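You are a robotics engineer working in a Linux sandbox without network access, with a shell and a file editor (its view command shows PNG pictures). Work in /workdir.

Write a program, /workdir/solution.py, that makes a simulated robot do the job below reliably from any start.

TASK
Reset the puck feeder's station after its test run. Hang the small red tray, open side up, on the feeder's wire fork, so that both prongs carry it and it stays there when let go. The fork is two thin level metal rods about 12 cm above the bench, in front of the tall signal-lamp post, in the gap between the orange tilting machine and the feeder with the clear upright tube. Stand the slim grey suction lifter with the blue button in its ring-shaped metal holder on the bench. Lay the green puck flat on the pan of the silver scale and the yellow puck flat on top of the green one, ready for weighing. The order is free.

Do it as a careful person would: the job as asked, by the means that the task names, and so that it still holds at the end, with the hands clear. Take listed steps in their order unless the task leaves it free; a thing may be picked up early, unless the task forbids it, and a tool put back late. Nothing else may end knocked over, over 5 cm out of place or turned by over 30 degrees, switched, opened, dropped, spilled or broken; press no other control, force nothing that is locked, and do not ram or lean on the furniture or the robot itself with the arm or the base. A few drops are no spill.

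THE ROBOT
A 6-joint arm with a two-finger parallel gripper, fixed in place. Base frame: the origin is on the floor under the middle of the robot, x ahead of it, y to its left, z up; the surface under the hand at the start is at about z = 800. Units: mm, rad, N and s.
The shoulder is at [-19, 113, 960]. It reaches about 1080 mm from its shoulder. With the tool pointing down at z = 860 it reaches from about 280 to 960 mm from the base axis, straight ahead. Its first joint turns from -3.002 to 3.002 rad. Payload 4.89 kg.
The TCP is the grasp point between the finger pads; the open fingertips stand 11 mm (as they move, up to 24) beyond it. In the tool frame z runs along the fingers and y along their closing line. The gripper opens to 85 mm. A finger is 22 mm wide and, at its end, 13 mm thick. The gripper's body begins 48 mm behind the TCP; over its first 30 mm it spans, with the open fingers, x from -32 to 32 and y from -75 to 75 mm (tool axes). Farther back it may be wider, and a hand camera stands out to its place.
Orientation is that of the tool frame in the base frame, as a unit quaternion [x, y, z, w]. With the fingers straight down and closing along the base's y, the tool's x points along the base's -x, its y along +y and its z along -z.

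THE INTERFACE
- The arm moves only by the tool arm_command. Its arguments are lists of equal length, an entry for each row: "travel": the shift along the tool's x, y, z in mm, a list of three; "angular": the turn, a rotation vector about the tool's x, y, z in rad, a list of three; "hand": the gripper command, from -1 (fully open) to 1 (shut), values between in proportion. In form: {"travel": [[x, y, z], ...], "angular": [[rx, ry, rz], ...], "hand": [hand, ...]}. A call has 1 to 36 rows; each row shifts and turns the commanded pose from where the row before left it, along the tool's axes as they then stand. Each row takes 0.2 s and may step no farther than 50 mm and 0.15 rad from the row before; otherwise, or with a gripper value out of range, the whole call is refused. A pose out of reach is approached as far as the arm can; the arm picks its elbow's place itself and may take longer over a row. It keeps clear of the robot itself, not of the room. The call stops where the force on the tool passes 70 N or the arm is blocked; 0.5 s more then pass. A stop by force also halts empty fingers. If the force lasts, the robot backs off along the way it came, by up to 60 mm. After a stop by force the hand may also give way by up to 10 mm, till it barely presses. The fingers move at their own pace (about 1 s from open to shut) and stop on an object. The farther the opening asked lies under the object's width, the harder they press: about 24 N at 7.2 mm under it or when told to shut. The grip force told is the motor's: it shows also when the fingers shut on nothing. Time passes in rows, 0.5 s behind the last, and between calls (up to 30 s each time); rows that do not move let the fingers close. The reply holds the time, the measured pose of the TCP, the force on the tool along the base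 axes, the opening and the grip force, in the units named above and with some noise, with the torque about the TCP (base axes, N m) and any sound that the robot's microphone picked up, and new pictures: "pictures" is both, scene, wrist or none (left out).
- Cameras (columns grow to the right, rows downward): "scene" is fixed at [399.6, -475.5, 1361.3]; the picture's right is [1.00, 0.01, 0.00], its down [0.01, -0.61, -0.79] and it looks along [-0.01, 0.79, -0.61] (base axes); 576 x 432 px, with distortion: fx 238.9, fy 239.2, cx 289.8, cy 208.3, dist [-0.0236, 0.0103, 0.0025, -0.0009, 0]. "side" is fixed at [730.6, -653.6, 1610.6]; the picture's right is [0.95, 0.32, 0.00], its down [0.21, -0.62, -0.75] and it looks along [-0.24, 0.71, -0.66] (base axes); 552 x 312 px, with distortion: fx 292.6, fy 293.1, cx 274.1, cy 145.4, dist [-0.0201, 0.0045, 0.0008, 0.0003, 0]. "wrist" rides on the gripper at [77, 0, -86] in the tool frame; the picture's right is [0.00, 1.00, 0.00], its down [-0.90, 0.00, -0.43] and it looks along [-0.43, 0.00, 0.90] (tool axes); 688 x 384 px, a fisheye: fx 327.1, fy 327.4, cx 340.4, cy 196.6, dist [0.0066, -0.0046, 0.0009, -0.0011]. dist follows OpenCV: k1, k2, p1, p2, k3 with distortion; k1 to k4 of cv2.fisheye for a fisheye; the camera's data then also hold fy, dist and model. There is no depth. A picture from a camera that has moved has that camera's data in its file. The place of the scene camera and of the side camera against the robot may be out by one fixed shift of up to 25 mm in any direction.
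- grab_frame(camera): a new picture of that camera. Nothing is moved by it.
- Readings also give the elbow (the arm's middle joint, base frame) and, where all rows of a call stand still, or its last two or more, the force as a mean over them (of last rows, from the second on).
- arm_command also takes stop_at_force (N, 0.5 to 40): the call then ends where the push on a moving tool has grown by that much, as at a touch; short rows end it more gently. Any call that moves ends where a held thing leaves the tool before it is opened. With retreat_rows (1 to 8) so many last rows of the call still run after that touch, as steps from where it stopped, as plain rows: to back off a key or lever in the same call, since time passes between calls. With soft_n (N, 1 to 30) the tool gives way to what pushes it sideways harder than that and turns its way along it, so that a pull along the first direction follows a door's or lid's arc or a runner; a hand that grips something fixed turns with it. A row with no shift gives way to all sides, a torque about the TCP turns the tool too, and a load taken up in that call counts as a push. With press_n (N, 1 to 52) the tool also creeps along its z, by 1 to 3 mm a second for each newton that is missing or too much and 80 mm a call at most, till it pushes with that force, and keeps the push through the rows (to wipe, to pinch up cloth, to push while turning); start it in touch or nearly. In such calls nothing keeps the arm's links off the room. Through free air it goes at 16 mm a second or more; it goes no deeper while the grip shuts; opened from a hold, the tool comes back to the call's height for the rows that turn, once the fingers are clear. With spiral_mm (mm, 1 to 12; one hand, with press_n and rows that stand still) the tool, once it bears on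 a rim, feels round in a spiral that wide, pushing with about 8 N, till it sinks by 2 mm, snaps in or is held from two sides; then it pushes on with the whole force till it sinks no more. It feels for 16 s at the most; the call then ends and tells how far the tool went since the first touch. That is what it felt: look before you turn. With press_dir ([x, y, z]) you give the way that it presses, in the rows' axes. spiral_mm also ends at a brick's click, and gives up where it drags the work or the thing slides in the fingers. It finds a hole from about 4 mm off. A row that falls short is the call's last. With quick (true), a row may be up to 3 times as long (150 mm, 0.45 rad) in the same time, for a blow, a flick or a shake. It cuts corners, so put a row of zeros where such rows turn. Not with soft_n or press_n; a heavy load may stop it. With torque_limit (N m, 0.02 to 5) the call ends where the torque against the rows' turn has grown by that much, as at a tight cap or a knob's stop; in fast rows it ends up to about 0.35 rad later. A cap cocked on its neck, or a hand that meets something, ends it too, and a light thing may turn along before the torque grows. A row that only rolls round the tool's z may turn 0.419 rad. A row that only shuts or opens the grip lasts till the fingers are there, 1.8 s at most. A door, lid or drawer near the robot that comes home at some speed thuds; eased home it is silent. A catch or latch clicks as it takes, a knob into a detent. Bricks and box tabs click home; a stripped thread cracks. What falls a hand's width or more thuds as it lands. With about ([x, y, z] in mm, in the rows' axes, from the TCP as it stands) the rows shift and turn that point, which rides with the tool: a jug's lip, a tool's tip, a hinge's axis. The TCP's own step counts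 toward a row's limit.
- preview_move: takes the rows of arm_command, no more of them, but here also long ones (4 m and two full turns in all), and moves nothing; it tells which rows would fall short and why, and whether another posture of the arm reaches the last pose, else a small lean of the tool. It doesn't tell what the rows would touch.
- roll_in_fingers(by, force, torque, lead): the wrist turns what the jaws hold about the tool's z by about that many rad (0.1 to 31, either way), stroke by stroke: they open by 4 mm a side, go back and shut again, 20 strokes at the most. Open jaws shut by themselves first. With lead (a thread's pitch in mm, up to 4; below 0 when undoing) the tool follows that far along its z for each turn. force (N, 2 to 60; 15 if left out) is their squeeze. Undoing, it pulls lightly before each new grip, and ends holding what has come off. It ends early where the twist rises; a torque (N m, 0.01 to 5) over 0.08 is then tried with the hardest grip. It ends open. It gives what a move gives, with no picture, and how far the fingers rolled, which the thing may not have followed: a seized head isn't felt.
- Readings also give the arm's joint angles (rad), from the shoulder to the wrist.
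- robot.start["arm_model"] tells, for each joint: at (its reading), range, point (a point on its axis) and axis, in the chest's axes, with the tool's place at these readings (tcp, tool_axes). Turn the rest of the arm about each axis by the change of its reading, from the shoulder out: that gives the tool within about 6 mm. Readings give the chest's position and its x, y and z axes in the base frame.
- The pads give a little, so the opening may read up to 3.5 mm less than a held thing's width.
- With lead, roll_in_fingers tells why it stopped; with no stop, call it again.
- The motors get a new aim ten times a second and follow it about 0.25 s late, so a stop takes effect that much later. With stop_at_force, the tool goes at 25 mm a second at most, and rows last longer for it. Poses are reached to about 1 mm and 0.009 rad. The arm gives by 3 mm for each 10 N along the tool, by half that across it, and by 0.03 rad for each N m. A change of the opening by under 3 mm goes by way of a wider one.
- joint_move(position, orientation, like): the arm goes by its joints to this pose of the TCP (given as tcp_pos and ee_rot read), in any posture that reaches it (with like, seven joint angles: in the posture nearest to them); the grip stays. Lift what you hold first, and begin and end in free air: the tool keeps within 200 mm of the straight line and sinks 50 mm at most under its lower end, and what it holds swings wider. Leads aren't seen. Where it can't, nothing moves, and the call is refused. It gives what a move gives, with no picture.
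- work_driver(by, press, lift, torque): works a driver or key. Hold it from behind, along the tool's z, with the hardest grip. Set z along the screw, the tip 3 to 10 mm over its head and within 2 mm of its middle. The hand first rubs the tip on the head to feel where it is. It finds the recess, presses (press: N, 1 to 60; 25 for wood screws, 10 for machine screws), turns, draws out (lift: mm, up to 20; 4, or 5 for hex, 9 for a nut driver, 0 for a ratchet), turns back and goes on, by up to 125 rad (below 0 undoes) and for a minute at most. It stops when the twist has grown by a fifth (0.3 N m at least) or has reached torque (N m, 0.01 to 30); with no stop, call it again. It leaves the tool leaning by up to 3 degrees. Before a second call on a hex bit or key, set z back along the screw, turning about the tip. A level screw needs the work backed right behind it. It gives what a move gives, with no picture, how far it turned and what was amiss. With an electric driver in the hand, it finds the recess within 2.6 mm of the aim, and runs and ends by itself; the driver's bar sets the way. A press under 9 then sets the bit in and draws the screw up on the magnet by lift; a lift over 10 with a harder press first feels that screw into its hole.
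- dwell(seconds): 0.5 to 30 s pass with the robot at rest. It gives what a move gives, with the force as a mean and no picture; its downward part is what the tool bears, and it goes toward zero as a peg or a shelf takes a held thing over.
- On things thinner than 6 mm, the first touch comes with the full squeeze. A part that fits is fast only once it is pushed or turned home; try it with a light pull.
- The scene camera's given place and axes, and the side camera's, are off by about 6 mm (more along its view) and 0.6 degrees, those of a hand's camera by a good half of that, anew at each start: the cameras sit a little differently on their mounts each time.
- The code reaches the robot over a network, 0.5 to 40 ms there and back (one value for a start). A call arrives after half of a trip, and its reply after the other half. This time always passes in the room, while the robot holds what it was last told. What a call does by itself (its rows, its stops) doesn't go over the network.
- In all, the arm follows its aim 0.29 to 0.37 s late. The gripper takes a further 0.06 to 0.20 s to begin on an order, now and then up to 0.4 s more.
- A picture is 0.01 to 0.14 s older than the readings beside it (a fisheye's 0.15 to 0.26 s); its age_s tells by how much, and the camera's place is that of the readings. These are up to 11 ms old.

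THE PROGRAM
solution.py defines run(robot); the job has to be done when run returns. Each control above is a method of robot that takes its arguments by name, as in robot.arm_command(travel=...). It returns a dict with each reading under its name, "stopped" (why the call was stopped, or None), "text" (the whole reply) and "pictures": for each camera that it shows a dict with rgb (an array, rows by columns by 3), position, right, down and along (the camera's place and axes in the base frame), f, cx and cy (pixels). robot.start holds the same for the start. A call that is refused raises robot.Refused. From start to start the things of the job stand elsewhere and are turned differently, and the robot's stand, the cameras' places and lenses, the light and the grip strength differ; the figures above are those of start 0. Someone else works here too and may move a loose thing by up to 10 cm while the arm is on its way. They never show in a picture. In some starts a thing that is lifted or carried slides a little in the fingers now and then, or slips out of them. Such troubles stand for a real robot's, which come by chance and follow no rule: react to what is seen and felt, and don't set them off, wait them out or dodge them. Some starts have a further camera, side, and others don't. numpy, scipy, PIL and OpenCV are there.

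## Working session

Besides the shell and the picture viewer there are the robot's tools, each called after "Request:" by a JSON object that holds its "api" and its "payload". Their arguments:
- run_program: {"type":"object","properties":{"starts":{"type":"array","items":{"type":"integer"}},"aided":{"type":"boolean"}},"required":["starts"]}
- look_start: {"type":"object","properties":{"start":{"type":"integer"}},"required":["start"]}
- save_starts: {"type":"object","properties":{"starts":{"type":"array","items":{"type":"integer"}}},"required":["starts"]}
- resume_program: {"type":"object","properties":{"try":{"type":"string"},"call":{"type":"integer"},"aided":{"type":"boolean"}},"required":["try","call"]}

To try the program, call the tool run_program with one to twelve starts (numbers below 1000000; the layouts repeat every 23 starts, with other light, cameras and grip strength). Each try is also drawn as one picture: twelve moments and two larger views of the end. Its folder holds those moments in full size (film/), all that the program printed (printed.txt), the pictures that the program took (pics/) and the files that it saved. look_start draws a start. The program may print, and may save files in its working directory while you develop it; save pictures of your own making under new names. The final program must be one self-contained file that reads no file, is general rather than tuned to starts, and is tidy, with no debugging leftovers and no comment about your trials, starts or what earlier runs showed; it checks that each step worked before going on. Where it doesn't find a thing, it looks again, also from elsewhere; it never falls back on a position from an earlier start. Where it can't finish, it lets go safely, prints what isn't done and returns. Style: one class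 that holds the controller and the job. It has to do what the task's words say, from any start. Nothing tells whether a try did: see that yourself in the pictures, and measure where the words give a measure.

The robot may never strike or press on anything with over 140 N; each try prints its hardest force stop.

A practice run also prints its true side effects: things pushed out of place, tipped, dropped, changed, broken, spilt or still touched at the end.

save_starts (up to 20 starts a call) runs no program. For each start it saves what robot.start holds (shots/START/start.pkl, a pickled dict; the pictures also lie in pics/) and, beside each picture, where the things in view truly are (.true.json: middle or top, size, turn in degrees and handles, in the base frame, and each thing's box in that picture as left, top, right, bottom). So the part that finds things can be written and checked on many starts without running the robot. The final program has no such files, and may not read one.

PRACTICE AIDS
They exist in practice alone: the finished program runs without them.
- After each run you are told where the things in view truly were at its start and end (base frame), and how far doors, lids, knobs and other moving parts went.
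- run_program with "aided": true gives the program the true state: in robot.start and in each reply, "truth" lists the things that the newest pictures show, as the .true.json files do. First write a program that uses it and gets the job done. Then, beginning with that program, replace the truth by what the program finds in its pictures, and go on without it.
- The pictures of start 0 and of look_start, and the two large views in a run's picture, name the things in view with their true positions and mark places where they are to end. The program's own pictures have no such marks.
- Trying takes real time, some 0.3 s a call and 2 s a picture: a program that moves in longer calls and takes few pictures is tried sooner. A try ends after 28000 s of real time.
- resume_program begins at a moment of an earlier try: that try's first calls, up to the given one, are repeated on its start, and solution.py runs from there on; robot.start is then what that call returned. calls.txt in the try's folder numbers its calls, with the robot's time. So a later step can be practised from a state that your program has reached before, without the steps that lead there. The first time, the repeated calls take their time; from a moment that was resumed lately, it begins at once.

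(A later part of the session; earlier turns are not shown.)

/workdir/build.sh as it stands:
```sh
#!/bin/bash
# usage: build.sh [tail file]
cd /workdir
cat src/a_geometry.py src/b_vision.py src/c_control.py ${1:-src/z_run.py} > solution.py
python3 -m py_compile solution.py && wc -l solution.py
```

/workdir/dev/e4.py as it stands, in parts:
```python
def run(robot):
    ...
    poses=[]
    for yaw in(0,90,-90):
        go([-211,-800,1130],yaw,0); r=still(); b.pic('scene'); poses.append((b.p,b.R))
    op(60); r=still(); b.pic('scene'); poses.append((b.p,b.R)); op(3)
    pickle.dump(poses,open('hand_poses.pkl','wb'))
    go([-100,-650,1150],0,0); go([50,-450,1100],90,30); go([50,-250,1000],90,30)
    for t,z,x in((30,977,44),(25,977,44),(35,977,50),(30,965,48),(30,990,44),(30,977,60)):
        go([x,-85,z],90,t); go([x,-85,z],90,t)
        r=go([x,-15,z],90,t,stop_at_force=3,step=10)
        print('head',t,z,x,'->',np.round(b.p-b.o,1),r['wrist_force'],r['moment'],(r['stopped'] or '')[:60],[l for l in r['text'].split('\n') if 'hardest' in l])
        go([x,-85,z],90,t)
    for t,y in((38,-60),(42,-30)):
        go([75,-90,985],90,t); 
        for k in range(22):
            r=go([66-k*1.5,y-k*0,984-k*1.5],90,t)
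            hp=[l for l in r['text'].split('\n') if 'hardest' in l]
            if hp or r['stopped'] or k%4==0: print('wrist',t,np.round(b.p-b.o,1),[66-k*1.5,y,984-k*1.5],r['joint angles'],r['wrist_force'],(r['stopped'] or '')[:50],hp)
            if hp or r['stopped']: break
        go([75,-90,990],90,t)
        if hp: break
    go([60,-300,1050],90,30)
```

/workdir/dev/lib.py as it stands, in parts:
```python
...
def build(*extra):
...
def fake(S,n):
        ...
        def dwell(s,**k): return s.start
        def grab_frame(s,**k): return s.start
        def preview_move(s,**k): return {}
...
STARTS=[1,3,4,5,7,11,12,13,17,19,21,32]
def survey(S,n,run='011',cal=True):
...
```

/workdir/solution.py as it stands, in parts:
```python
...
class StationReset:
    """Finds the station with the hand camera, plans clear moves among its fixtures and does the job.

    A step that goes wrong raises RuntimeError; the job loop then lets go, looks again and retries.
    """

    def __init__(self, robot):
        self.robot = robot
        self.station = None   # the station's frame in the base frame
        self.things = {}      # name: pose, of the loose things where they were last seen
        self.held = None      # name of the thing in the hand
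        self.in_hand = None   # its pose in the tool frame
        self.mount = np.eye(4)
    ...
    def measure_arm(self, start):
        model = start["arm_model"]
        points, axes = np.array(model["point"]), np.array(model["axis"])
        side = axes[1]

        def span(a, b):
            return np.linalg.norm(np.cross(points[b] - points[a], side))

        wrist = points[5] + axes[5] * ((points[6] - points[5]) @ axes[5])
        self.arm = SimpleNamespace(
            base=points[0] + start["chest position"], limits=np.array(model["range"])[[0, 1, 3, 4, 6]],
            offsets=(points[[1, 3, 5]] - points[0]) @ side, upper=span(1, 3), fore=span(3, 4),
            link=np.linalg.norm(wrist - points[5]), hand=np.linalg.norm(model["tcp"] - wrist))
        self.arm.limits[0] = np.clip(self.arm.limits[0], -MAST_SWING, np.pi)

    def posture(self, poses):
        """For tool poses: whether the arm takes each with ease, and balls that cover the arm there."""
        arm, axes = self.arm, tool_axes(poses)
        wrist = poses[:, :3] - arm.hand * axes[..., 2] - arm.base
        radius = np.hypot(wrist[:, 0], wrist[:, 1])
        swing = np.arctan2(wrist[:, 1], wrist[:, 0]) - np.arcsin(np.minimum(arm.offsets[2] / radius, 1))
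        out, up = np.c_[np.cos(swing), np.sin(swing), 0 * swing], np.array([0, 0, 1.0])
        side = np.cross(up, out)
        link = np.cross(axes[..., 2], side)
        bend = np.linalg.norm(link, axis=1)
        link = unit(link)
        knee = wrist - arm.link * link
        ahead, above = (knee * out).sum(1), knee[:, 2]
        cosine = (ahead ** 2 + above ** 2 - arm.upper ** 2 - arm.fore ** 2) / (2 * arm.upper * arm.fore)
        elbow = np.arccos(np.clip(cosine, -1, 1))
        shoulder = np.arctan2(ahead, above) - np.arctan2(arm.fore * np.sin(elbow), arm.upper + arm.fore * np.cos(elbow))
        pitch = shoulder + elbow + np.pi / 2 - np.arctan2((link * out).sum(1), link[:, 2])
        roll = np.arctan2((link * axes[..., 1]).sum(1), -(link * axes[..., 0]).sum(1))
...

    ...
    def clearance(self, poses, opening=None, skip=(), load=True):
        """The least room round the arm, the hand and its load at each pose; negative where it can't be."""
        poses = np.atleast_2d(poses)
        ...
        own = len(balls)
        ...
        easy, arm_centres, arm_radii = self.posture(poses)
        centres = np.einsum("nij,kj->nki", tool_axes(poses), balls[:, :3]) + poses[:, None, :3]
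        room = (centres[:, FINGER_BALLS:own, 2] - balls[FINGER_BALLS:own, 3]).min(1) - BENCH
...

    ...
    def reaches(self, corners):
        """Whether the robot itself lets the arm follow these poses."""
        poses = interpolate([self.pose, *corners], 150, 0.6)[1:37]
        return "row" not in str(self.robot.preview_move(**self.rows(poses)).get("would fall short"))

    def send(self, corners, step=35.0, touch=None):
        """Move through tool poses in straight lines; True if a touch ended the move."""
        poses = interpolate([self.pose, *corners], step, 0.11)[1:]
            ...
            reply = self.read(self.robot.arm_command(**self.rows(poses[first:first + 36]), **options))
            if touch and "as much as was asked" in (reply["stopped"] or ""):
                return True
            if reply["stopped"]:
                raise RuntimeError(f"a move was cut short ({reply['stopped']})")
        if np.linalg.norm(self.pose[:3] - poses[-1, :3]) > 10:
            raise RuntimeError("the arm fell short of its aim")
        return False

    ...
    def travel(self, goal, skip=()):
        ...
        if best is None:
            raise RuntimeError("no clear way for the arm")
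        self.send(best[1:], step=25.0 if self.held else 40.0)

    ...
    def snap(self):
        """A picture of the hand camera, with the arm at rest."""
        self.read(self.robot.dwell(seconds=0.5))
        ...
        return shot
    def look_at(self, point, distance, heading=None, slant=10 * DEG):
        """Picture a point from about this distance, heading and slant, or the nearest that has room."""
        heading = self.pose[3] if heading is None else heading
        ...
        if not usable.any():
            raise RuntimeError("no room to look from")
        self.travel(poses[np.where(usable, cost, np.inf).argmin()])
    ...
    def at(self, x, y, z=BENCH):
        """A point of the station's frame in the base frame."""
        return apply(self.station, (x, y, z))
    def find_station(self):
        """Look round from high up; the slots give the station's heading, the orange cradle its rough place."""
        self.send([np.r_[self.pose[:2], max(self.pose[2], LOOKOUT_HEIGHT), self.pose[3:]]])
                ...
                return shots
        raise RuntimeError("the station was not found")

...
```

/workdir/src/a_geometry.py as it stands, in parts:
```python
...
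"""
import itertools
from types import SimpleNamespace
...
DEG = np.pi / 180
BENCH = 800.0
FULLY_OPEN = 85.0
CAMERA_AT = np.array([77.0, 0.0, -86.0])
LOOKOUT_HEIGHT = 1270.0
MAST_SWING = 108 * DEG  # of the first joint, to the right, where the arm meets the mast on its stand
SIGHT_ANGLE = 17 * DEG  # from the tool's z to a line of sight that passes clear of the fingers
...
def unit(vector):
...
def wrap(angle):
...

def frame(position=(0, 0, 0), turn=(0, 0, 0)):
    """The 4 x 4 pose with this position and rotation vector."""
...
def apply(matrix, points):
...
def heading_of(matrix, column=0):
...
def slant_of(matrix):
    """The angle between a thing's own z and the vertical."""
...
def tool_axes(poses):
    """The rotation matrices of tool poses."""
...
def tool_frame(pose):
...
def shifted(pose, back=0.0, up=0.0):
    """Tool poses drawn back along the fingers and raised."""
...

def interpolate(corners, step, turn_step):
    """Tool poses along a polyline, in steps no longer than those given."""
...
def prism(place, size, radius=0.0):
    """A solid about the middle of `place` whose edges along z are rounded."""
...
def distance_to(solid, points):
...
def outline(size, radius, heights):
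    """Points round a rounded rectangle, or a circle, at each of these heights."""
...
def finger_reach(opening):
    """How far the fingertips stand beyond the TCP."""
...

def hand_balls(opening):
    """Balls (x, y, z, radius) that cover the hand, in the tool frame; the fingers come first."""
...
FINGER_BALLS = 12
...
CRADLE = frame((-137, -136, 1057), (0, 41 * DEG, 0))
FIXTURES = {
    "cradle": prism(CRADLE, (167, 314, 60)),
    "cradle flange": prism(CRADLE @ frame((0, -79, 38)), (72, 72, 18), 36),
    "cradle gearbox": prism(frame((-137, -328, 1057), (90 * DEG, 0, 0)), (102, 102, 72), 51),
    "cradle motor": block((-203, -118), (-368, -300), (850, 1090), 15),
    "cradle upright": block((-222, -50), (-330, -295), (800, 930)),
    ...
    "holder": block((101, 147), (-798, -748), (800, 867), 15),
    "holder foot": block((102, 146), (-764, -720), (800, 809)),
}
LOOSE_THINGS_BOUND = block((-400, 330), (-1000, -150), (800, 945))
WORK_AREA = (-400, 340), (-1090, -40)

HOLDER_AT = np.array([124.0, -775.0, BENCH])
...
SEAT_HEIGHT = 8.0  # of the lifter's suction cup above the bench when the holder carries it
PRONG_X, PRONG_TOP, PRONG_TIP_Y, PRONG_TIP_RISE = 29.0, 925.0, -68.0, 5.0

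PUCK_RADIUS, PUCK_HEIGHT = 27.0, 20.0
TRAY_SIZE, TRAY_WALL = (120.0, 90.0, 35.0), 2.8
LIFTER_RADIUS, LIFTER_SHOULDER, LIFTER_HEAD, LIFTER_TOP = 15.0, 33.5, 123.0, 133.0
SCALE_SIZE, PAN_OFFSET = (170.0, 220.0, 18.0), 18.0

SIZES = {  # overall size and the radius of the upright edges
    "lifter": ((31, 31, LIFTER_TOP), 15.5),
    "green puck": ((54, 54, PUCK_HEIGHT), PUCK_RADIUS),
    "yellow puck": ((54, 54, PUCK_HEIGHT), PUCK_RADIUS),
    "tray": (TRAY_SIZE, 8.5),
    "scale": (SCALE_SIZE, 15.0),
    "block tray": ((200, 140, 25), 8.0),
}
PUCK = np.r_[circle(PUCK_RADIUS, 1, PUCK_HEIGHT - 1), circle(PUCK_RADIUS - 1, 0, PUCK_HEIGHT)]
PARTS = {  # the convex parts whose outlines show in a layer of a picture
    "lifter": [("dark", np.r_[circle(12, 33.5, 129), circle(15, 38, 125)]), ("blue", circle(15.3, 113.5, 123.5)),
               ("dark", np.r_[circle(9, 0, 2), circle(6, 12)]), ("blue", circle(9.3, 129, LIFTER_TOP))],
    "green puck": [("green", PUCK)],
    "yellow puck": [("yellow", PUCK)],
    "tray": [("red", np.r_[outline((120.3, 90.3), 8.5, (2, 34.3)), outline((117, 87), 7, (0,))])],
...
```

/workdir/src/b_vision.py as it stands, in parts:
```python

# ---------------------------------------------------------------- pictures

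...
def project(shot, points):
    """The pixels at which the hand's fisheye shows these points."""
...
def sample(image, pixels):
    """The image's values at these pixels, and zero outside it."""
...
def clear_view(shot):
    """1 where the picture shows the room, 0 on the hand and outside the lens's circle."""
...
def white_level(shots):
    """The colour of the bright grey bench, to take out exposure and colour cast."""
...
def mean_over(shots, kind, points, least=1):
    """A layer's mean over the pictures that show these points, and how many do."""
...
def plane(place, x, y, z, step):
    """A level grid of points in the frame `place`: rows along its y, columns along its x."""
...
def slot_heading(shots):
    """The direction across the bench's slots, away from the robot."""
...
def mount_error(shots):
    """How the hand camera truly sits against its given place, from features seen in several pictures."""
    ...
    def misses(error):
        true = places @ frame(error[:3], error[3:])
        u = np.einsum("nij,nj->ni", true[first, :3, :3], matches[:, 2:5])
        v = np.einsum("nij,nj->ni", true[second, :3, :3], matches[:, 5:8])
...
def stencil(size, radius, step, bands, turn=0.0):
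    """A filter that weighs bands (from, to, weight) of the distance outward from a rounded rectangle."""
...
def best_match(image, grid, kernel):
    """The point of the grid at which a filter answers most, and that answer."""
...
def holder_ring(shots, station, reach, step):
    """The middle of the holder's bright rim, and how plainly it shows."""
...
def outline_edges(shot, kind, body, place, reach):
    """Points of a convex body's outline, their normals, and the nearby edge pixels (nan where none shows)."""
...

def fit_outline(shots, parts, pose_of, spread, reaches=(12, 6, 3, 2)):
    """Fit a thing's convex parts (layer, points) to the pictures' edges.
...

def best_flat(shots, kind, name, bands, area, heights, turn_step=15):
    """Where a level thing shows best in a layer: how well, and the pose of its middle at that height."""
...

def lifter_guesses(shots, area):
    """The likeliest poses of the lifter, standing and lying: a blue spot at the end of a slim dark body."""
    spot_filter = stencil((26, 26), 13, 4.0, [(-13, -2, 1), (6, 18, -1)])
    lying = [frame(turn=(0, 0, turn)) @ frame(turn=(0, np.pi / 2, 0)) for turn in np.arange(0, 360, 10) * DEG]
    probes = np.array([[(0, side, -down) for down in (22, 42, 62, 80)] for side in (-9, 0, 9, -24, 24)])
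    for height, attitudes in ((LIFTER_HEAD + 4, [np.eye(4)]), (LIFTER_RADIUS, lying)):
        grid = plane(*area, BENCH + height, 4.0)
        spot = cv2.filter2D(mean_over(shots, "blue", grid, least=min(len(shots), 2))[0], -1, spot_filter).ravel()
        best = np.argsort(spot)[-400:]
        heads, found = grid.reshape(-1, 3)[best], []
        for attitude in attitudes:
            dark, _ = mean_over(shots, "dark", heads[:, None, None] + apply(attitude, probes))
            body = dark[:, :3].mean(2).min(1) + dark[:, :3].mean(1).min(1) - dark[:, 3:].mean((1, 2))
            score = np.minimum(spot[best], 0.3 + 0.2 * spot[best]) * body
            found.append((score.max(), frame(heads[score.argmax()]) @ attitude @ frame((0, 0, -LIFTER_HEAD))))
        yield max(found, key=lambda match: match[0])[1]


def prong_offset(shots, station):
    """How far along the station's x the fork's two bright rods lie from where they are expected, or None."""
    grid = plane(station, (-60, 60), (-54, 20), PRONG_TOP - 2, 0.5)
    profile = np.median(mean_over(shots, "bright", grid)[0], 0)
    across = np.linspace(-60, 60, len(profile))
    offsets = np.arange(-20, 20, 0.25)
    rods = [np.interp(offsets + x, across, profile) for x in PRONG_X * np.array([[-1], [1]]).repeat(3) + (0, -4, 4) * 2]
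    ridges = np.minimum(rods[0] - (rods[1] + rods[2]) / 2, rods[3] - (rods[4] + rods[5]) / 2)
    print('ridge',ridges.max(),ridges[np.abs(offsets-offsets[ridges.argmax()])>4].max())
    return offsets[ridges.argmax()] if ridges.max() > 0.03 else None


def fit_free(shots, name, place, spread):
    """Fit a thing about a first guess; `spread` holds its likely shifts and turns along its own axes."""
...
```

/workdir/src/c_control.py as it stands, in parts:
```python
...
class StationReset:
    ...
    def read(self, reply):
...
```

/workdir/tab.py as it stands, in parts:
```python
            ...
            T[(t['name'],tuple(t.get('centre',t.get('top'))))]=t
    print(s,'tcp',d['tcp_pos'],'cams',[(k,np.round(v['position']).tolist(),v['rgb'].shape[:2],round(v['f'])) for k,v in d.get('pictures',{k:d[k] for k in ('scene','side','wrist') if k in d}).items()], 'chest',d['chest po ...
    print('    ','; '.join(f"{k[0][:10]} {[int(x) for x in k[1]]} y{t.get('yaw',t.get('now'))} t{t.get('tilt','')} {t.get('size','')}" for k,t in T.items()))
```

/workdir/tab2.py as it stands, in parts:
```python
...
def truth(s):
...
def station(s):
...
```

View /workdir/pics/m.png

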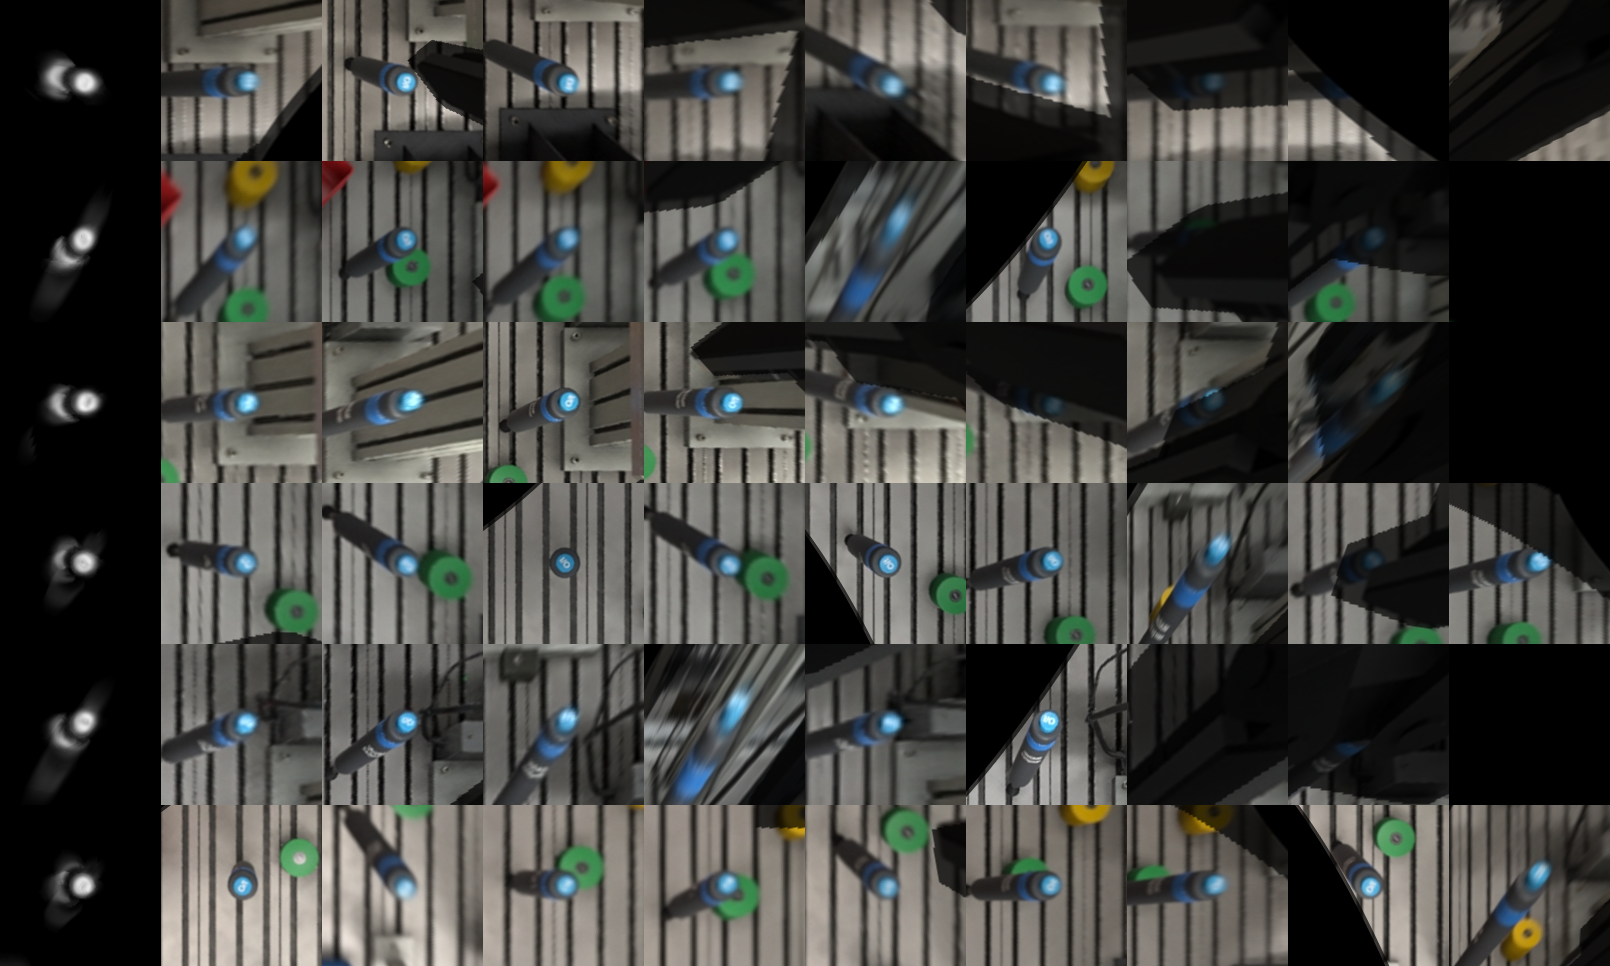

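```bash
cd /workdir; python3 - <<'E'
p='/workdir/src/b_vision.py'; s=open(p).read()
old=s[s.index('def lifter_guesses'):s.index('def prong_offset')]
new='''def lifter_guesses(shots, area):
    """Likely poses of the lifter, standing and then lying: a blue spot at the end of a slim dark body."""
    lying = [frame(turn=(0, 0, turn)) @ frame(turn=(0, np.pi / 2, 0)) for turn in np.arange(0, 360, 10) * DEG]
    cases = [([np.eye(4)], LIFTER_TOP, (LIFTER_TOP, LIFTER_TOP + SEAT_HEIGHT), 9, 0.0),
             (lying, LIFTER_HEAD, (LIFTER_RADIUS + 5,), 13, 1.0)]
    for attitudes, head, heights, radius, flank in cases:
        spot_filter = stencil((2 * radius,) * 2, radius, 3.0, [(-radius, -1, 1), (5, 15, -1)])
        probes = [[(0, side, z - head) for z in (45, 62, 80, 98)] for side in (-8, 0, 8, -24, 24)]
        found = []
        for height in heights:
            grid = plane(*area, BENCH + height, 3.0)
            spot = cv2.filter2D(mean_over(shots, "blue", grid, least=min(len(shots), 2))[0], -1, spot_filter).ravel()
            best = np.argsort(spot)[-500:]
            heads = grid.reshape(-1, 3)[best]
            for attitude in attitudes:
                dark, _ = mean_over(shots, "dark", heads[:, None, None] + apply(attitude, probes))
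                band, _ = mean_over(shots, "blue", heads + apply(attitude, (0, 0, LIFTER_BAND - head)))
                body = dark[:, :3].mean(2).min(1) + dark[:, :3].mean(1).min(1) - flank * dark[:, 3:].mean((1, 2))
                scores = spot[best] * body * (1 + band)
                found += [(scores[k], heads[k], attitude) for k in np.argsort(scores)[-60:]]
        tried = []
        for _, point, attitude in sorted(found, key=lambda match: -match[0]):
            if len(tried) < 3 and all(np.linalg.norm(point - other) > 15 for other in tried):
                tried.append(point)
                yield frame(point) @ attitude @ frame((0, 0, -head))


'''
s=s.replace(old,new)
s=s.replace("""    print('ridge',ridges.max(),ridges[np.abs(offsets-offsets[ridges.argmax()])>4].max())\n""","").replace("ridges.max() > 0.03","ridges.max() > 0.07")
open(p,'w').write(s)
p='/workdir/src/a_geometry.py'; s=open(p).read()
s=s.replace("LIFTER_RADIUS, LIFTER_SHOULDER, LIFTER_HEAD, LIFTER_TOP = 15.0, 33.5, 123.0, 133.0","LIFTER_RADIUS, LIFTER_SHOULDER, LIFTER_BAND, LIFTER_HEAD, LIFTER_TOP = 15.0, 33.5, 118.5, 122.0, 133.0"); open(p,'w').write(s)
E
cat > dev/e9.py <<'E'
import sys,time; sys.path.insert(0,'dev')
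from lib import *
S=build(); D=S.DEG; ims=[]
np.set_printoptions(suppress=True,linewidth=200)
for n in STARTS:
    j,A,B,F=survey(S,n); T=tab2.truth(n); area=(j.station,*S.WORK_AREA); out=[str(n)]; t0=time.time()
    t=[t for t in T if t['name']=='suction lifter'][0]
    for k,P0 in enumerate(S.lifter_guesses(A+B,area)):
        P,share,cnt=S.fit_free(A+B,'lifter',P0,[5,5,4,.05,.05,0])
        if k==0: out.append('%s %s tilt %.1f sh %.2f'%(np.round(S.apply(P0,(0,0,64))-t['centre'],1),np.round(S.apply(P,(0,0,64))-t['centre'],1),S.slant_of(P)/D,share))
        else: out.append('%.2f'%share)
    print(' | '.join(out),'%.1fs'%(time.time()-t0))
E
python3 dev/e9.py
```

```text
1 | [2.7 0.8 0. ] [ 1.   0.1 -0.2] tilt 0.2 sh 0.65 | 0.66 | 0.16 | 0.19 | 0.20 | 0.19 14.7s
3 | [ 0.3 -1.5  0. ] [ 0.1 -0.4 -0.5] tilt 0.2 sh 0.62 | 0.16 | 0.62 | 0.18 | 0.22 | 0.17 14.7s
4 | [ 1.4 -1.3  0. ] [ 1.4  0.2 -0.2] tilt 0.4 sh 0.61 | 0.14 | 0.14 | 0.17 | 0.24 | 0.15 14.4s
5 | [ 1.4 -0.4  0. ] [-1.8 -0.4 -0.1] tilt 0.5 sh 0.67 | 0.66 | 0.14 | 0.21 | 0.20 | 0.16 14.2s
7 | [-0.5 -0.3  0. ] [-0.5 -1.1 -0.9] tilt 0.9 sh 0.66 | 0.68 | 0.32 | 0.19 | 0.18 | 0.24 14.8s
11 | [1. 1. 0.] [ 0.6  0.4 -1.8] tilt 0.4 sh 0.60 | 0.10 | 0.14 | 0.20 | 0.17 | 0.25 13.9s
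12 | [ 1.2 -0.9  0. ] [ 0.1 -0.6 -1.3] tilt 0.2 sh 0.61 | 0.60 | 0.12 | 0.18 | 0.17 | 0.18 15.5s
13 | [-0.6  1.6  0. ] [ 0.5 -0.7 -2.6] tilt 1.8 sh 0.67 | 0.67 | 0.15 | 0.18 | 0.20 | 0.23 14.4s
17 | [0.4 0.8 0. ] [ 0.5 -0.6 -0.1] tilt 0.7 sh 0.62 | 0.63 | 0.35 | 0.19 | 0.15 | 0.19 14.2s
19 | [1.3 2.8 0. ] [0.7 0.2 0.1] tilt 1.0 sh 0.56 | 0.56 | 0.16 | 0.22 | 0.20 | 0.13 14.3s
21 | [-2.  0.  0.] [ 0.  -0.5 -1.4] tilt 1.3 sh 0.63 | 0.63 | 0.14 | 0.18 | 0.14 | 0.22 13.9s
32 | [-1. -1.  0.] [ 0.4  0.1 -0.6] tilt 0.2 sh 0.64 | 0.64 | 0.17 | 0.21 | 0.18 | 0.16 14.9s
```

```bash
cd /workdir; python3 - <<'E'
# ---------------- geometry additions
p='src/a_geometry.py'; s=open(p).read()
s=s.replace('''def interpolate(corners''','''def aimed(point, headings, leans, back=0.0):
    """Tool poses at every heading and lean whose fingers point at this point, `back` short of it."""
    heading, lean = (values.ravel() for values in np.meshgrid(headings, leans, indexing="ij"))
    poses = np.c_[np.tile(point, (len(lean), 1)), heading, lean]
    return shifted(poses, np.resize(back, len(lean))[:, None])


def interpolate(corners''')
s=s.replace('''def hand_balls(''','''def short_of(height, width, leans):
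    """How far short of a point at this height the TCP must stay for the shut fingers to clear the floor."""
    return finger_reach(width) + (3 + 11 * np.abs(np.sin(leans)) - height) / np.cos(leans)


def hand_balls(''')
s=s.replace('WORK_AREA = (-400, 340), (-1090, -40)','''WORK_AREA = (-420, 400), (-1090, 120)
SPARE_AREA = (-260, 180), (-640, -400)
HUBS = list(itertools.product((-230, -90, 50, 140), (-300, -440, -560)))
SURVEY = [  # what is looked at (x, y), from how far, at what heading and slant in degrees
    (-150, -470, 420, 80, 15), (130, -330, 420, 40, 25), (140, -560, 400, -50, 10), (124, -775, 330, 5, 42),
    (124, -775, 330, -100, 5), (-250, -700, 400, -75, 15), (-250, -660, 400, 20, 0)]
WIDE_SURVEY = [
    (-280, -380, 380, 60, 30), (30, -120, 380, 100, 45), (250, -180, 380, 50, 50), (300, -400, 340, 0, 58),
    (280, -600, 380, 10, 40), (200, -900, 420, -50, 35), (-100, -930, 420, -80, 30), (0, -550, 420, 0, 0)]
FORK_VIEWS = [  # tool poses, with the angles in degrees
    (75, -170, 1000, 110, 35), (45, -150, 1000, 92, 36), (70, -230, 1000, 102, 38), (50, -190, 1030, 95, 30)]''')
s=s.replace('''PUCK = np.r_''','''SUPPORTS = {  # heights above the bench at which a thing's underside may rest
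    "green puck": (0, SCALE_SIZE[2], SCALE_SIZE[2] + PUCK_HEIGHT),
    "yellow puck": (0, SCALE_SIZE[2], SCALE_SIZE[2] + PUCK_HEIGHT),
    "tray": (0, PRONG_TOP - BENCH),
    "block tray": (0,),
}
GRIPS = {  # the opening beforehand, the width when held, and how far that may be off
    "lifter": (60.0, 30.0, 3.5), "green puck": (76.0, 53.5, 4.0), "yellow puck": (76.0, 53.5, 4.0),
    "tray": (30.0, 3.0, 1.8),
}
PUCK = np.r_''')
open(p,'w').write(s)

# ---------------- vision
p='src/b_vision.py'; s=open(p).read()
old=s[s.index('def fit_outline'):s.index('def best_flat')]
new='''def fit_outline(shots, name, place, pivot, spread):
    """Fit a thing's outline to the pictures, starting from `place`.

    `spread` holds its likely shifts along and turns about the axes of `pivot`; zero holds one fixed.
    Returns the pose and the share of the outline in view that lies on an edge.
    """
    spread, relative = np.array(spread, float), np.linalg.inv(pivot) @ place
    basis = np.diag(spread)[spread > 0]
    values = np.zeros(len(basis))

    def pose_of(values):
        change = values @ basis
        return pivot @ frame(change[:3], change[3:]) @ relative

    def misses(values):
        pose = pose_of(values)
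        return np.concatenate([((project(shot, apply(pose, points)) - edges) * normals).sum(1)
                               for shot, points, normals, edges in found])

    def costs(values):
        off = np.nan_to_num(misses(values))
        return np.r_[off / (1 + (3 * off / reach) ** 2) ** 0.35, values]

    ranges = [np.linalg.norm(shot.camera[:3, 3] - place[:3, 3]) for shot in shots]
    middle = apply(place, [(0, 0, SIZES[name][0][2] / 2)])
    hidden = [sample(shot.clear, project(shot, middle))[0] < 0.5 for shot in shots]
    shots = [shots[k] for k in np.lexsort((ranges, hidden))[:5]]
    zoom = max(250 / min(ranges), 1)
    for reach in np.round(np.array([12, 7, 4, 2]) * zoom):
        found = [(shot, *outline_edges(shot, kind, body, pose_of(values), reach))
                 for shot in shots for kind, body in PARTS[name]]
        values = least_squares(costs, values, max_nfev=10, diff_step=1e-3).x
    hits = np.abs(misses(values)) < 1.5 * zoom
    return pose_of(values), hits.sum() / max(len(hits), 25)


'''
s=s.replace(old,new.replace(', diff_step=1e-3',''))
old=s[s.index('def best_flat'):s.index('def lifter_guesses')]
new='''def best_flat(shots, kind, name, bands, area, height, turn_step=15):
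    """How well a level thing shows in a layer at this height, and the pose of its middle there."""
    size, radius = SIZES[name]
    grid = plane(*area, BENCH + height, 4.0)
    image, _ = mean_over(shots, kind, grid, least=min(len(shots), 2))
    found = []
    for turn in np.arange(0, 180, turn_step) * DEG if size[0] != size[1] else [0.0]:
        middle, answer = best_match(image, grid, stencil(size[:2], radius, 4.0, bands, turn))
        found.append((answer, frame(middle, (0, 0, turn + heading_of(area[0])))))
    return max(found, key=lambda match: match[0])


def find_scale(shots, area):
    """The scale is a smooth plate among the slots; its y points away from the display and the tare button."""
    answer, place = best_flat(shots, "edges", "scale", [(-200, -6, -1.5), (-3, 3, 1)], area, SCALE_SIZE[2], 5)
    ends = [mean_over(shots, "edges", plane(place, (-70, 70), (y - 14, y + 14), 0, 2.0))[0].mean() for y in (-86, 86)]
    turn = np.pi if ends[1] > ends[0] else 0.0
    return place @ frame((0, 0, -SCALE_SIZE[2]), (0, 0, turn)) if answer > 0.35 else None


def flat_guesses(shots, name, area, supports):
    """Likely poses of a flat coloured thing, one for each height that it may rest at."""
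    middle = 0.7 * SIZES[name][0][2]
    found = [best_flat(shots, PARTS[name][0][0], name, [(-100, -2, 1), (6, 18, -1)], area, support + middle)
             for support in supports]
    found.sort(key=lambda match: -match[0])
    return [place @ frame((0, 0, -middle)) for answer, place in found if answer > 0.25]


'''
s=s.replace(old,new)
old=s[s.index('def fit_free'):]
new='''def find_thing(shots, name, area, last=None):
    """A thing's pose as these pictures show it, or None.  With `last`, it is taken to rest as it did there."""
    if name == "scale":
        return find_scale(shots, area)
    if name == "lifter":
        guesses, enough, plain = lifter_guesses(shots, area), 0.42, 0.5
    else:
        supports = SUPPORTS[name] if last is None else [last[2, 3] - BENCH]
        guesses, enough, plain = flat_guesses(shots, name, area, supports), 0.5, 0.8
    best, best_share = None, enough
    for guess in guesses:
        if last is not None and abs(guess[2, 3] - last[2, 3]) > 4:
            guess[2, 3] = last[2, 3]
        pivot = frame(middle_of(name, guess))
        place, share = fit_outline(shots, name, guess, pivot, (8, 8, 0, 0, 0, 0.15))
        if last is None and share < plain:
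            free, free_share = fit_outline(shots, name, place, pivot, (8, 8, 8, 0.15, 0.15, 0.15))
            if free_share - 0.1 > share:
                place, share = free, free_share - 0.1
        if share > best_share:
            best, best_share = place, share
        if best_share > plain:
            break
    return best
'''
s=s.replace(old,new)
s=s.replace("plane(station, (-60, 60), (-54, 20), PRONG_TOP - 2, 0.5)","plane(station, (-60, 60), (-54, 20), PRONG_TOP - 0.5, 0.5)")
open(p,'w').write(s)
open('src/a_geometry.py','a').write('''

def middle_of(name, place):
    return apply(place, (0, 0, SIZES[name][0][2] / 2))
''')
E
cat > src/c_control.py <<'E'


# ---------------------------------------------------------------- the controller and the job

class StationReset:
    """Finds the station with the hand camera, plans clear moves among its fixtures and does the job.

    A step that goes wrong raises RuntimeError; the job loop then lets go, looks again and retries.
    """

    def __init__(self, robot):
        self.robot = robot
        self.station = None   # the station's frame in the base frame
        self.fork = None      # the middle of the prongs' top
        self.things = {}      # name: pose, of the loose things where they were last seen
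        self.held = None      # name of the thing in the hand
        self.in_hand = None   # its pose in the tool frame
        self.mount = np.eye(4)
        self.white = None
        self.command = -1.0
        self.read(robot.start)
        self.measure_arm(robot.start)

    # ------------------------------------------------------------ the arm

    def read(self, reply):
        self.opening, self.push = float(reply["width"]), float(reply["wrist_force"][2])
        self.tool = frame(reply["tcp_pos"], Rotation.from_quat(reply["ee_rot"]).as_rotvec())
        heading = heading_of(self.tool, 1) - np.pi / 2
        forward = self.tool[0, 2] * np.cos(heading) + self.tool[1, 2] * np.sin(heading)
        joints = reply["joint angles"]
        nearby = joints[0] - joints[-1]
        self.pose = np.r_[reply["tcp_pos"], nearby + wrap(heading - nearby), np.arctan2(forward, -self.tool[2, 2])]
        if self.held and self.opening < GRIPS[self.held][1] * 0.4:
            name, self.held = self.held, None
            self.things[name] = frame(np.r_[middle_of(name, self.tool @ self.in_hand)[:2], BENCH])
            raise RuntimeError(f"the {name} slipped out of the fingers")
        return reply

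    def measure_arm(self, start):
        model = start["arm_model"]
        points, axes = np.array(model["point"]), np.array(model["axis"])
        side = axes[1]

        def span(a, b):
            return np.linalg.norm(np.cross(points[b] - points[a], side))

        wrist = points[5] + axes[5] * ((points[6] - points[5]) @ axes[5])
        self.arm = SimpleNamespace(
            base=points[0] + start["chest position"], limits=np.array(model["range"])[[0, 1, 3, 4, 6]],
            offsets=(points[[1, 3, 5]] - points[0]) @ side, upper=span(1, 3), fore=span(3, 4),
            link=np.linalg.norm(wrist - points[5]), hand=np.linalg.norm(model["tcp"] - wrist))
        self.arm.limits[0] = np.clip(self.arm.limits[0], -MAST_SWING, np.pi)

    def posture(self, poses):
        """For tool poses: whether the arm takes each with ease, and balls that cover the arm there."""
        arm, axes = self.arm, tool_axes(poses)
        wrist = poses[:, :3] - arm.hand * axes[..., 2] - arm.base
        radius = np.hypot(wrist[:, 0], wrist[:, 1])
        swing = np.arctan2(wrist[:, 1], wrist[:, 0]) - np.arcsin(np.minimum(arm.offsets[2] / radius, 1))
        out, up = np.c_[np.cos(swing), np.sin(swing), 0 * swing], np.array([0, 0, 1.0])
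        side = np.cross(up, out)
        link = np.cross(axes[..., 2], side)
        bend = np.linalg.norm(link, axis=1)
        link = unit(link)
        knee = wrist - arm.link * link
        ahead, above = (knee * out).sum(1), knee[:, 2]
        cosine = (ahead ** 2 + above ** 2 - arm.upper ** 2 - arm.fore ** 2) / (2 * arm.upper * arm.fore)
        elbow = np.arccos(np.clip(cosine, -1, 1))
        shoulder = np.arctan2(ahead, above) - np.arctan2(arm.fore * np.sin(elbow), arm.upper + arm.fore * np.cos(elbow))
        pitch = shoulder + elbow + np.pi / 2 - np.arctan2((link * out).sum(1), link[:, 2])
        roll = np.arctan2((link * axes[..., 1]).sum(1), -(link * axes[..., 0]).sum(1))
        roll = swing - poses[:, 3] + wrap(roll - swing + poses[:, 3])
        joints = np.c_[swing, shoulder, elbow, pitch, roll]
        easy = (((joints > arm.limits[:, 0] + 0.12) & (joints < arm.limits[:, 1] - 0.12)).all(1)
                & (elbow > 0.25) & (bend > 0.3) & (ahead > 120))
        bent = arm.upper * (np.sin(shoulder)[:, None] * out + np.cos(shoulder)[:, None] * up)
        fore_end = knee + (arm.offsets[1] - arm.offsets[2]) * side
        tubes = [(wrist, knee - 35 * link, 4, 41), (knee, fore_end - 35 * side, 4, 41),
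                 (fore_end, bent + arm.offsets[1] * side, 10, 45)]
        centres = np.concatenate([np.linspace(a, b, count, axis=1) for a, b, count, _ in tubes], 1) + arm.base
        return easy, centres, np.concatenate([[radius] * count for _, _, count, radius in tubes])

    def unwound(self, poses):
        """The same tool poses, with the headings counted so that the wrist stays within its turn."""
        poses = np.array(poses, float)
        bearing = np.arctan2(poses[..., 1] - self.arm.base[1], poses[..., 0] - self.arm.base[0]) - 0.2
        poses[..., 3] = bearing + wrap(poses[..., 3] - bearing)
        return poses

    def obstacles(self, skip):
        fixed = [solid for name, solid in FIXTURES.items() if name not in skip]
        if "lifter" not in self.things:
            fixed.append(LOOSE_THINGS_BOUND)
        solids = [(self.station @ place, half, radius) for place, half, radius in fixed]
        return solids + [prism(place @ frame((0, 0, SIZES[name][0][2] / 2)), *SIZES[name])
                         for name, place in self.things.items() if name not in skip and name != self.held]

    def clearance(self, poses, opening=None, skip=()):
        """The least room round the arm, the hand and its load at each pose; negative where it can't be."""
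        shape, poses = np.shape(poses)[:-1], np.reshape(poses, (-1, 5))
        balls = hand_balls(self.opening if opening is None else opening)
        own = len(balls)
        if self.held:
            (length, width, height), radius = SIZES[self.held]
            rim = outline((length, width), radius, np.linspace(0, height, 2 + int(height / 40)))[::4]
            points = np.r_[rim, (rim + np.roll(rim, 1, 0)) / 2, rim[::3] * (0.4, 0.4, 1)]
            balls = np.r_[balls, np.c_[apply(self.in_hand, points), np.zeros(len(points))]]
        easy, arm_centres, arm_radii = self.posture(poses)
        centres = np.einsum("nij,kj->nki", tool_axes(poses[easy]), balls[:, :3]) + poses[easy, None, :3]
        room = (centres[:, FINGER_BALLS:own, 2] - balls[FINGER_BALLS:own, 3]).min(1) - BENCH
        own_base = prism(frame(self.arm.base - (0, 0, 100)), (400, 400, 340), 200)
        room = np.minimum(room, (distance_to(own_base, centres) - balls[:, 3]).min(1))
        centres, radii = np.concatenate([centres, arm_centres[easy]], 1), np.r_[balls[:, 3], arm_radii]
        for solid in self.obstacles(skip):
            room = np.minimum(room, (distance_to(solid, centres) - radii).min(1))
        result = np.full(len(poses), -100.0)
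        result[easy] = room
        return result.reshape(shape)

    def best_ways(self, ways, costs, opening=None, skip=(), least=3.0):
        """Those lists of tool poses that have room, the roomiest and cheapest first."""
        ways = np.array(ways)
        ways[..., 3] += (self.unwound(ways[:, 0]) - ways[:, 0])[:, None, 3]
        room = self.clearance(ways, opening, skip).min(1)
        costs = costs + 0.15 * np.maximum(18 - room, 0) + 0.15 * np.abs(ways[:, 0, 3] - self.pose[3])
        return [ways[k] for k in np.argsort(costs) if room[k] > least]

    def rows(self, poses):
        frames = [self.tool] + [tool_frame(pose) for pose in poses]
        steps = [np.linalg.inv(a) @ b for a, b in zip(frames, frames[1:])]
        return {"travel": [step[:3, 3].tolist() for step in steps], "hand": [self.command] * len(steps),
                "angular": [Rotation.from_matrix(step[:3, :3]).as_rotvec().tolist() for step in steps]}

    def reaches(self, corners):
        """Whether the robot itself lets the arm follow these poses."""
        poses = interpolate([self.pose, *corners], 150, 0.6)[1:37]
        return "row" not in str(self.robot.preview_move(**self.rows(poses)).get("would fall short"))

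    def send(self, corners, step=35.0, touch=None):
        """Move through tool poses in straight lines; True if a touch ended the move."""
        poses = interpolate([self.pose, *corners], step, 0.11)[1:]
        options = {"stop_at_force": touch} if touch else {}
        for first in range(0, len(poses), 36):
            reply = self.read(self.robot.arm_command(**self.rows(poses[first:first + 36]), **options))
            if touch and "as much as was asked" in (reply["stopped"] or ""):
                return True
            if reply["stopped"]:
                raise RuntimeError(f"a move was cut short ({reply['stopped']})")
        if np.linalg.norm(self.pose[:3] - poses[-1, :3]) > 10:
            raise RuntimeError("the arm fell short of its aim")
        return False

    def trim(self, pose, tolerance=0.8):
        """Go the short way to a pose and take out what is left of the error."""
        for _ in range(4):
            error = pose - self.pose
            if np.linalg.norm(error[:3]) < tolerance and np.abs(error[3:]).max() < 0.006:
                break
            self.send([pose], step=15.0)

    def route_to(self, goal, then=(), skip=()):
        """The corners of a short route that keeps clear of everything, or None.  A load is carried low."""
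        start, lowest = self.pose, max(self.pose[2], goal[2])
        routes = [[start, goal]]
        for height in [lowest] + [z for z in (890, 930, 980, 1040, 1100, 1180, 1260) if z > lowest + 15]:
            a, b = np.r_[start[:2], height, start[3:]], np.r_[goal[:2], height, goal[3:]]
            routes.append([start, a, b, goal])
            for hub in HUBS:
                turn = [np.r_[self.at(*hub)[:2], height, pose[3:]] for pose in (start, (start + goal) / 2, goal)]
                routes += [[start, turn[1], goal], [start, a, turn[1], b, goal], [start, a, turn[0], turn[2], b, goal]]
        metric = (1, 1, 4 if self.held else 1, 120, 120)
        routes.sort(key=lambda route: np.linalg.norm(np.diff(route, axis=0) * metric, axis=1).sum()
                    + (self.overflight(route) if self.held else 0))
        ends = np.minimum(self.clearance([start, goal], skip=skip), 22) - 1.5
        best, best_lack, refusals = None, 12.0, 0
        for route in routes:
            poses = interpolate(route, 15, 0.08)
            room = self.clearance(poses, skip=skip)
            gone = np.linalg.norm((poses[:, None] - [start, goal]) * (1, 1, 1, 150, 150), axis=2)
            lack = (np.minimum((ends + 0.12 * gone).min(1), 22) - room).max()
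            if lack < best_lack - 1 and (room > np.minimum((ends + 0.05 * gone).min(1), 10) - 1).all():
                if self.reaches([*route[1:], *then]):
                    best, best_lack = route[1:], lack
                else:
                    refusals += 1
            if best_lack <= 1 or refusals > 3:
                break
        return best

    def overflight(self, route):
        """A cost for carrying the load over the blocks or the bench's edge, where a slip would do harm."""
        points = interpolate(route, 20, 10)[:, :3] * (1, 1, 0) + (0, 0, BENCH)
        risky = apply(np.linalg.inv(self.station), points)[:, 0] < BENCH_EDGE + 40
        if "block tray" in self.things:
            risky |= distance_to(prism(self.things["block tray"], *SIZES["block tray"]), points) < 35
        return 80.0 * risky.sum()

    def travel(self, ways, skip=()):
        """Go to the first pose of the first way that can be reached, and return that way."""
        for way in ways[:5]:
            route = self.route_to(way[0], way[1:], skip)
            if route is not None:
                self.send(route, step=25.0 if self.held else 40.0)
                return way
        raise RuntimeError("no clear way for the arm")

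    def set_opening(self, opening):
        self.command = float(np.clip(1 - 2 * opening / FULLY_OPEN, -1, 1))
        self.read(self.robot.arm_command(travel=[[0, 0, 0]], angular=[[0, 0, 0]], hand=[self.command]))

    # ------------------------------------------------------------ looking

    def at(self, x, y, z=BENCH):
        """A point of the station's frame in the base frame."""
        return apply(self.station, (x, y, z))

    def snap(self):
        """A picture of the hand camera, with the arm at rest."""
        self.read(self.robot.dwell(seconds=0.5))
        picture = self.robot.grab_frame(camera="wrist")["pictures"]["wrist"]
        axes = np.array([picture["right"], picture["down"], picture["along"]]).T
        given = frame(picture["position"], Rotation.from_matrix(axes).as_rotvec())
        shot = SimpleNamespace(
            rgb=np.asarray(picture["rgb"]), given=given, camera=given @ self.mount, tool=self.tool,
            opening=self.opening, focal=np.array([picture["f"], picture.get("fy", picture["f"])]),
            centre=np.array([picture["cx"], picture["cy"]]), dist=np.asarray(picture.get("dist", [0.0]), float),
            white=self.white, layers={})
        shot.clear = clear_view(shot)
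        if self.white is None:
            self.white = shot.white = white_level([shot])
        return shot

    def look_at(self, point, distance, heading, slant):
        """Picture a point from about this distance, heading and slant, or the nearest that has room."""
        turn, tip, stretch = np.reshape(np.meshgrid(
            np.arange(-12, 12) * 15 * DEG, np.arange(-2, 4) * 10 * DEG, (1.0, 1.25, 1.6)), (3, -1))
        poses = np.zeros((len(turn), 5))
        poses[:, 3], poses[:, 4] = heading + turn, slant + tip - SIGHT_ANGLE
        sight = distance * stretch[:, None] * (-np.sin(SIGHT_ANGLE), 0, np.cos(SIGHT_ANGLE))
        poses[:, :3] = point - np.einsum("nij,nj->ni", tool_axes(poses), CAMERA_AT + sight)
        self.travel(self.best_ways(poses[:, None], np.abs(turn) + 2.5 * np.abs(tip) + 2 * stretch, least=25))
        return self.snap()

    def survey(self, views):
        """Pictures of the work area from many sides."""
        self.set_opening(FULLY_OPEN)
        facing, shots = heading_of(self.station), []
        for x, y, distance, heading, slant in views:
            with contextlib.suppress(RuntimeError):
                shots.append(self.look_at(self.at(x, y), distance, facing + heading * DEG, slant * DEG))
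        if len(shots) < 2:
            raise RuntimeError("no room to look from")
        return shots

    def fork_views(self):
        """Pictures into the gap between the tilting machine and the feeder, one after the other."""
        for x, y, z, heading, lean in FORK_VIEWS:
            pose = np.r_[self.at(x, y, z), heading_of(self.station) + heading * DEG, lean * DEG]
            with contextlib.suppress(RuntimeError):
                self.travel(self.best_ways([[pose]], 0, least=12))
                yield self.snap()

    def find_station(self):
        """Look round from high up; the slots give the station's heading, the orange cradle its rough place."""
        self.send([np.r_[self.pose[:2], max(self.pose[2], LOOKOUT_HEIGHT), self.pose[3:]]])
        shots = [self.snap()]
        swing = np.arctan2(self.pose[1], self.pose[0])
        for fan in ((-18, 8, 34), (-32, -5, 21, 48)):
            facing = swing + wrap(2 * (slot_heading(shots) - swing)) / 2
            for angle in sorted(facing + np.array(fan) * DEG, reverse=bool(self.pose[3] > facing)):
                place = self.arm.base[:2] + 470 * np.array([np.cos(angle), np.sin(angle)])
                pose = np.r_[place, LOOKOUT_HEIGHT, angle, -5 * DEG]
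                if self.reaches([pose]):
                    self.send([pose], step=45.0)
                    shots.append(self.snap())
            turned = frame(turn=(0, 0, facing))
            grid = plane(turned, (0, 1100), (-700, 1100), CRADLE[2, 3], 8.0)
            orange, _ = mean_over(shots, "orange", grid, least=2)
            match = cv2.blur(orange ** 2, (13, 37)) - 0.5 * cv2.blur(orange ** 2, (25, 49))
            rough = frame(grid.reshape(-1, 3)[match.argmax()] - apply(turned, CRADLE[:3, 3])) @ turned
            if match.max() > 0.25 and self.pin_station(shots, rough, 140, 1.5):
                return shots
        raise RuntimeError("the station was not found")

    def pin_station(self, shots, rough, reach, step):
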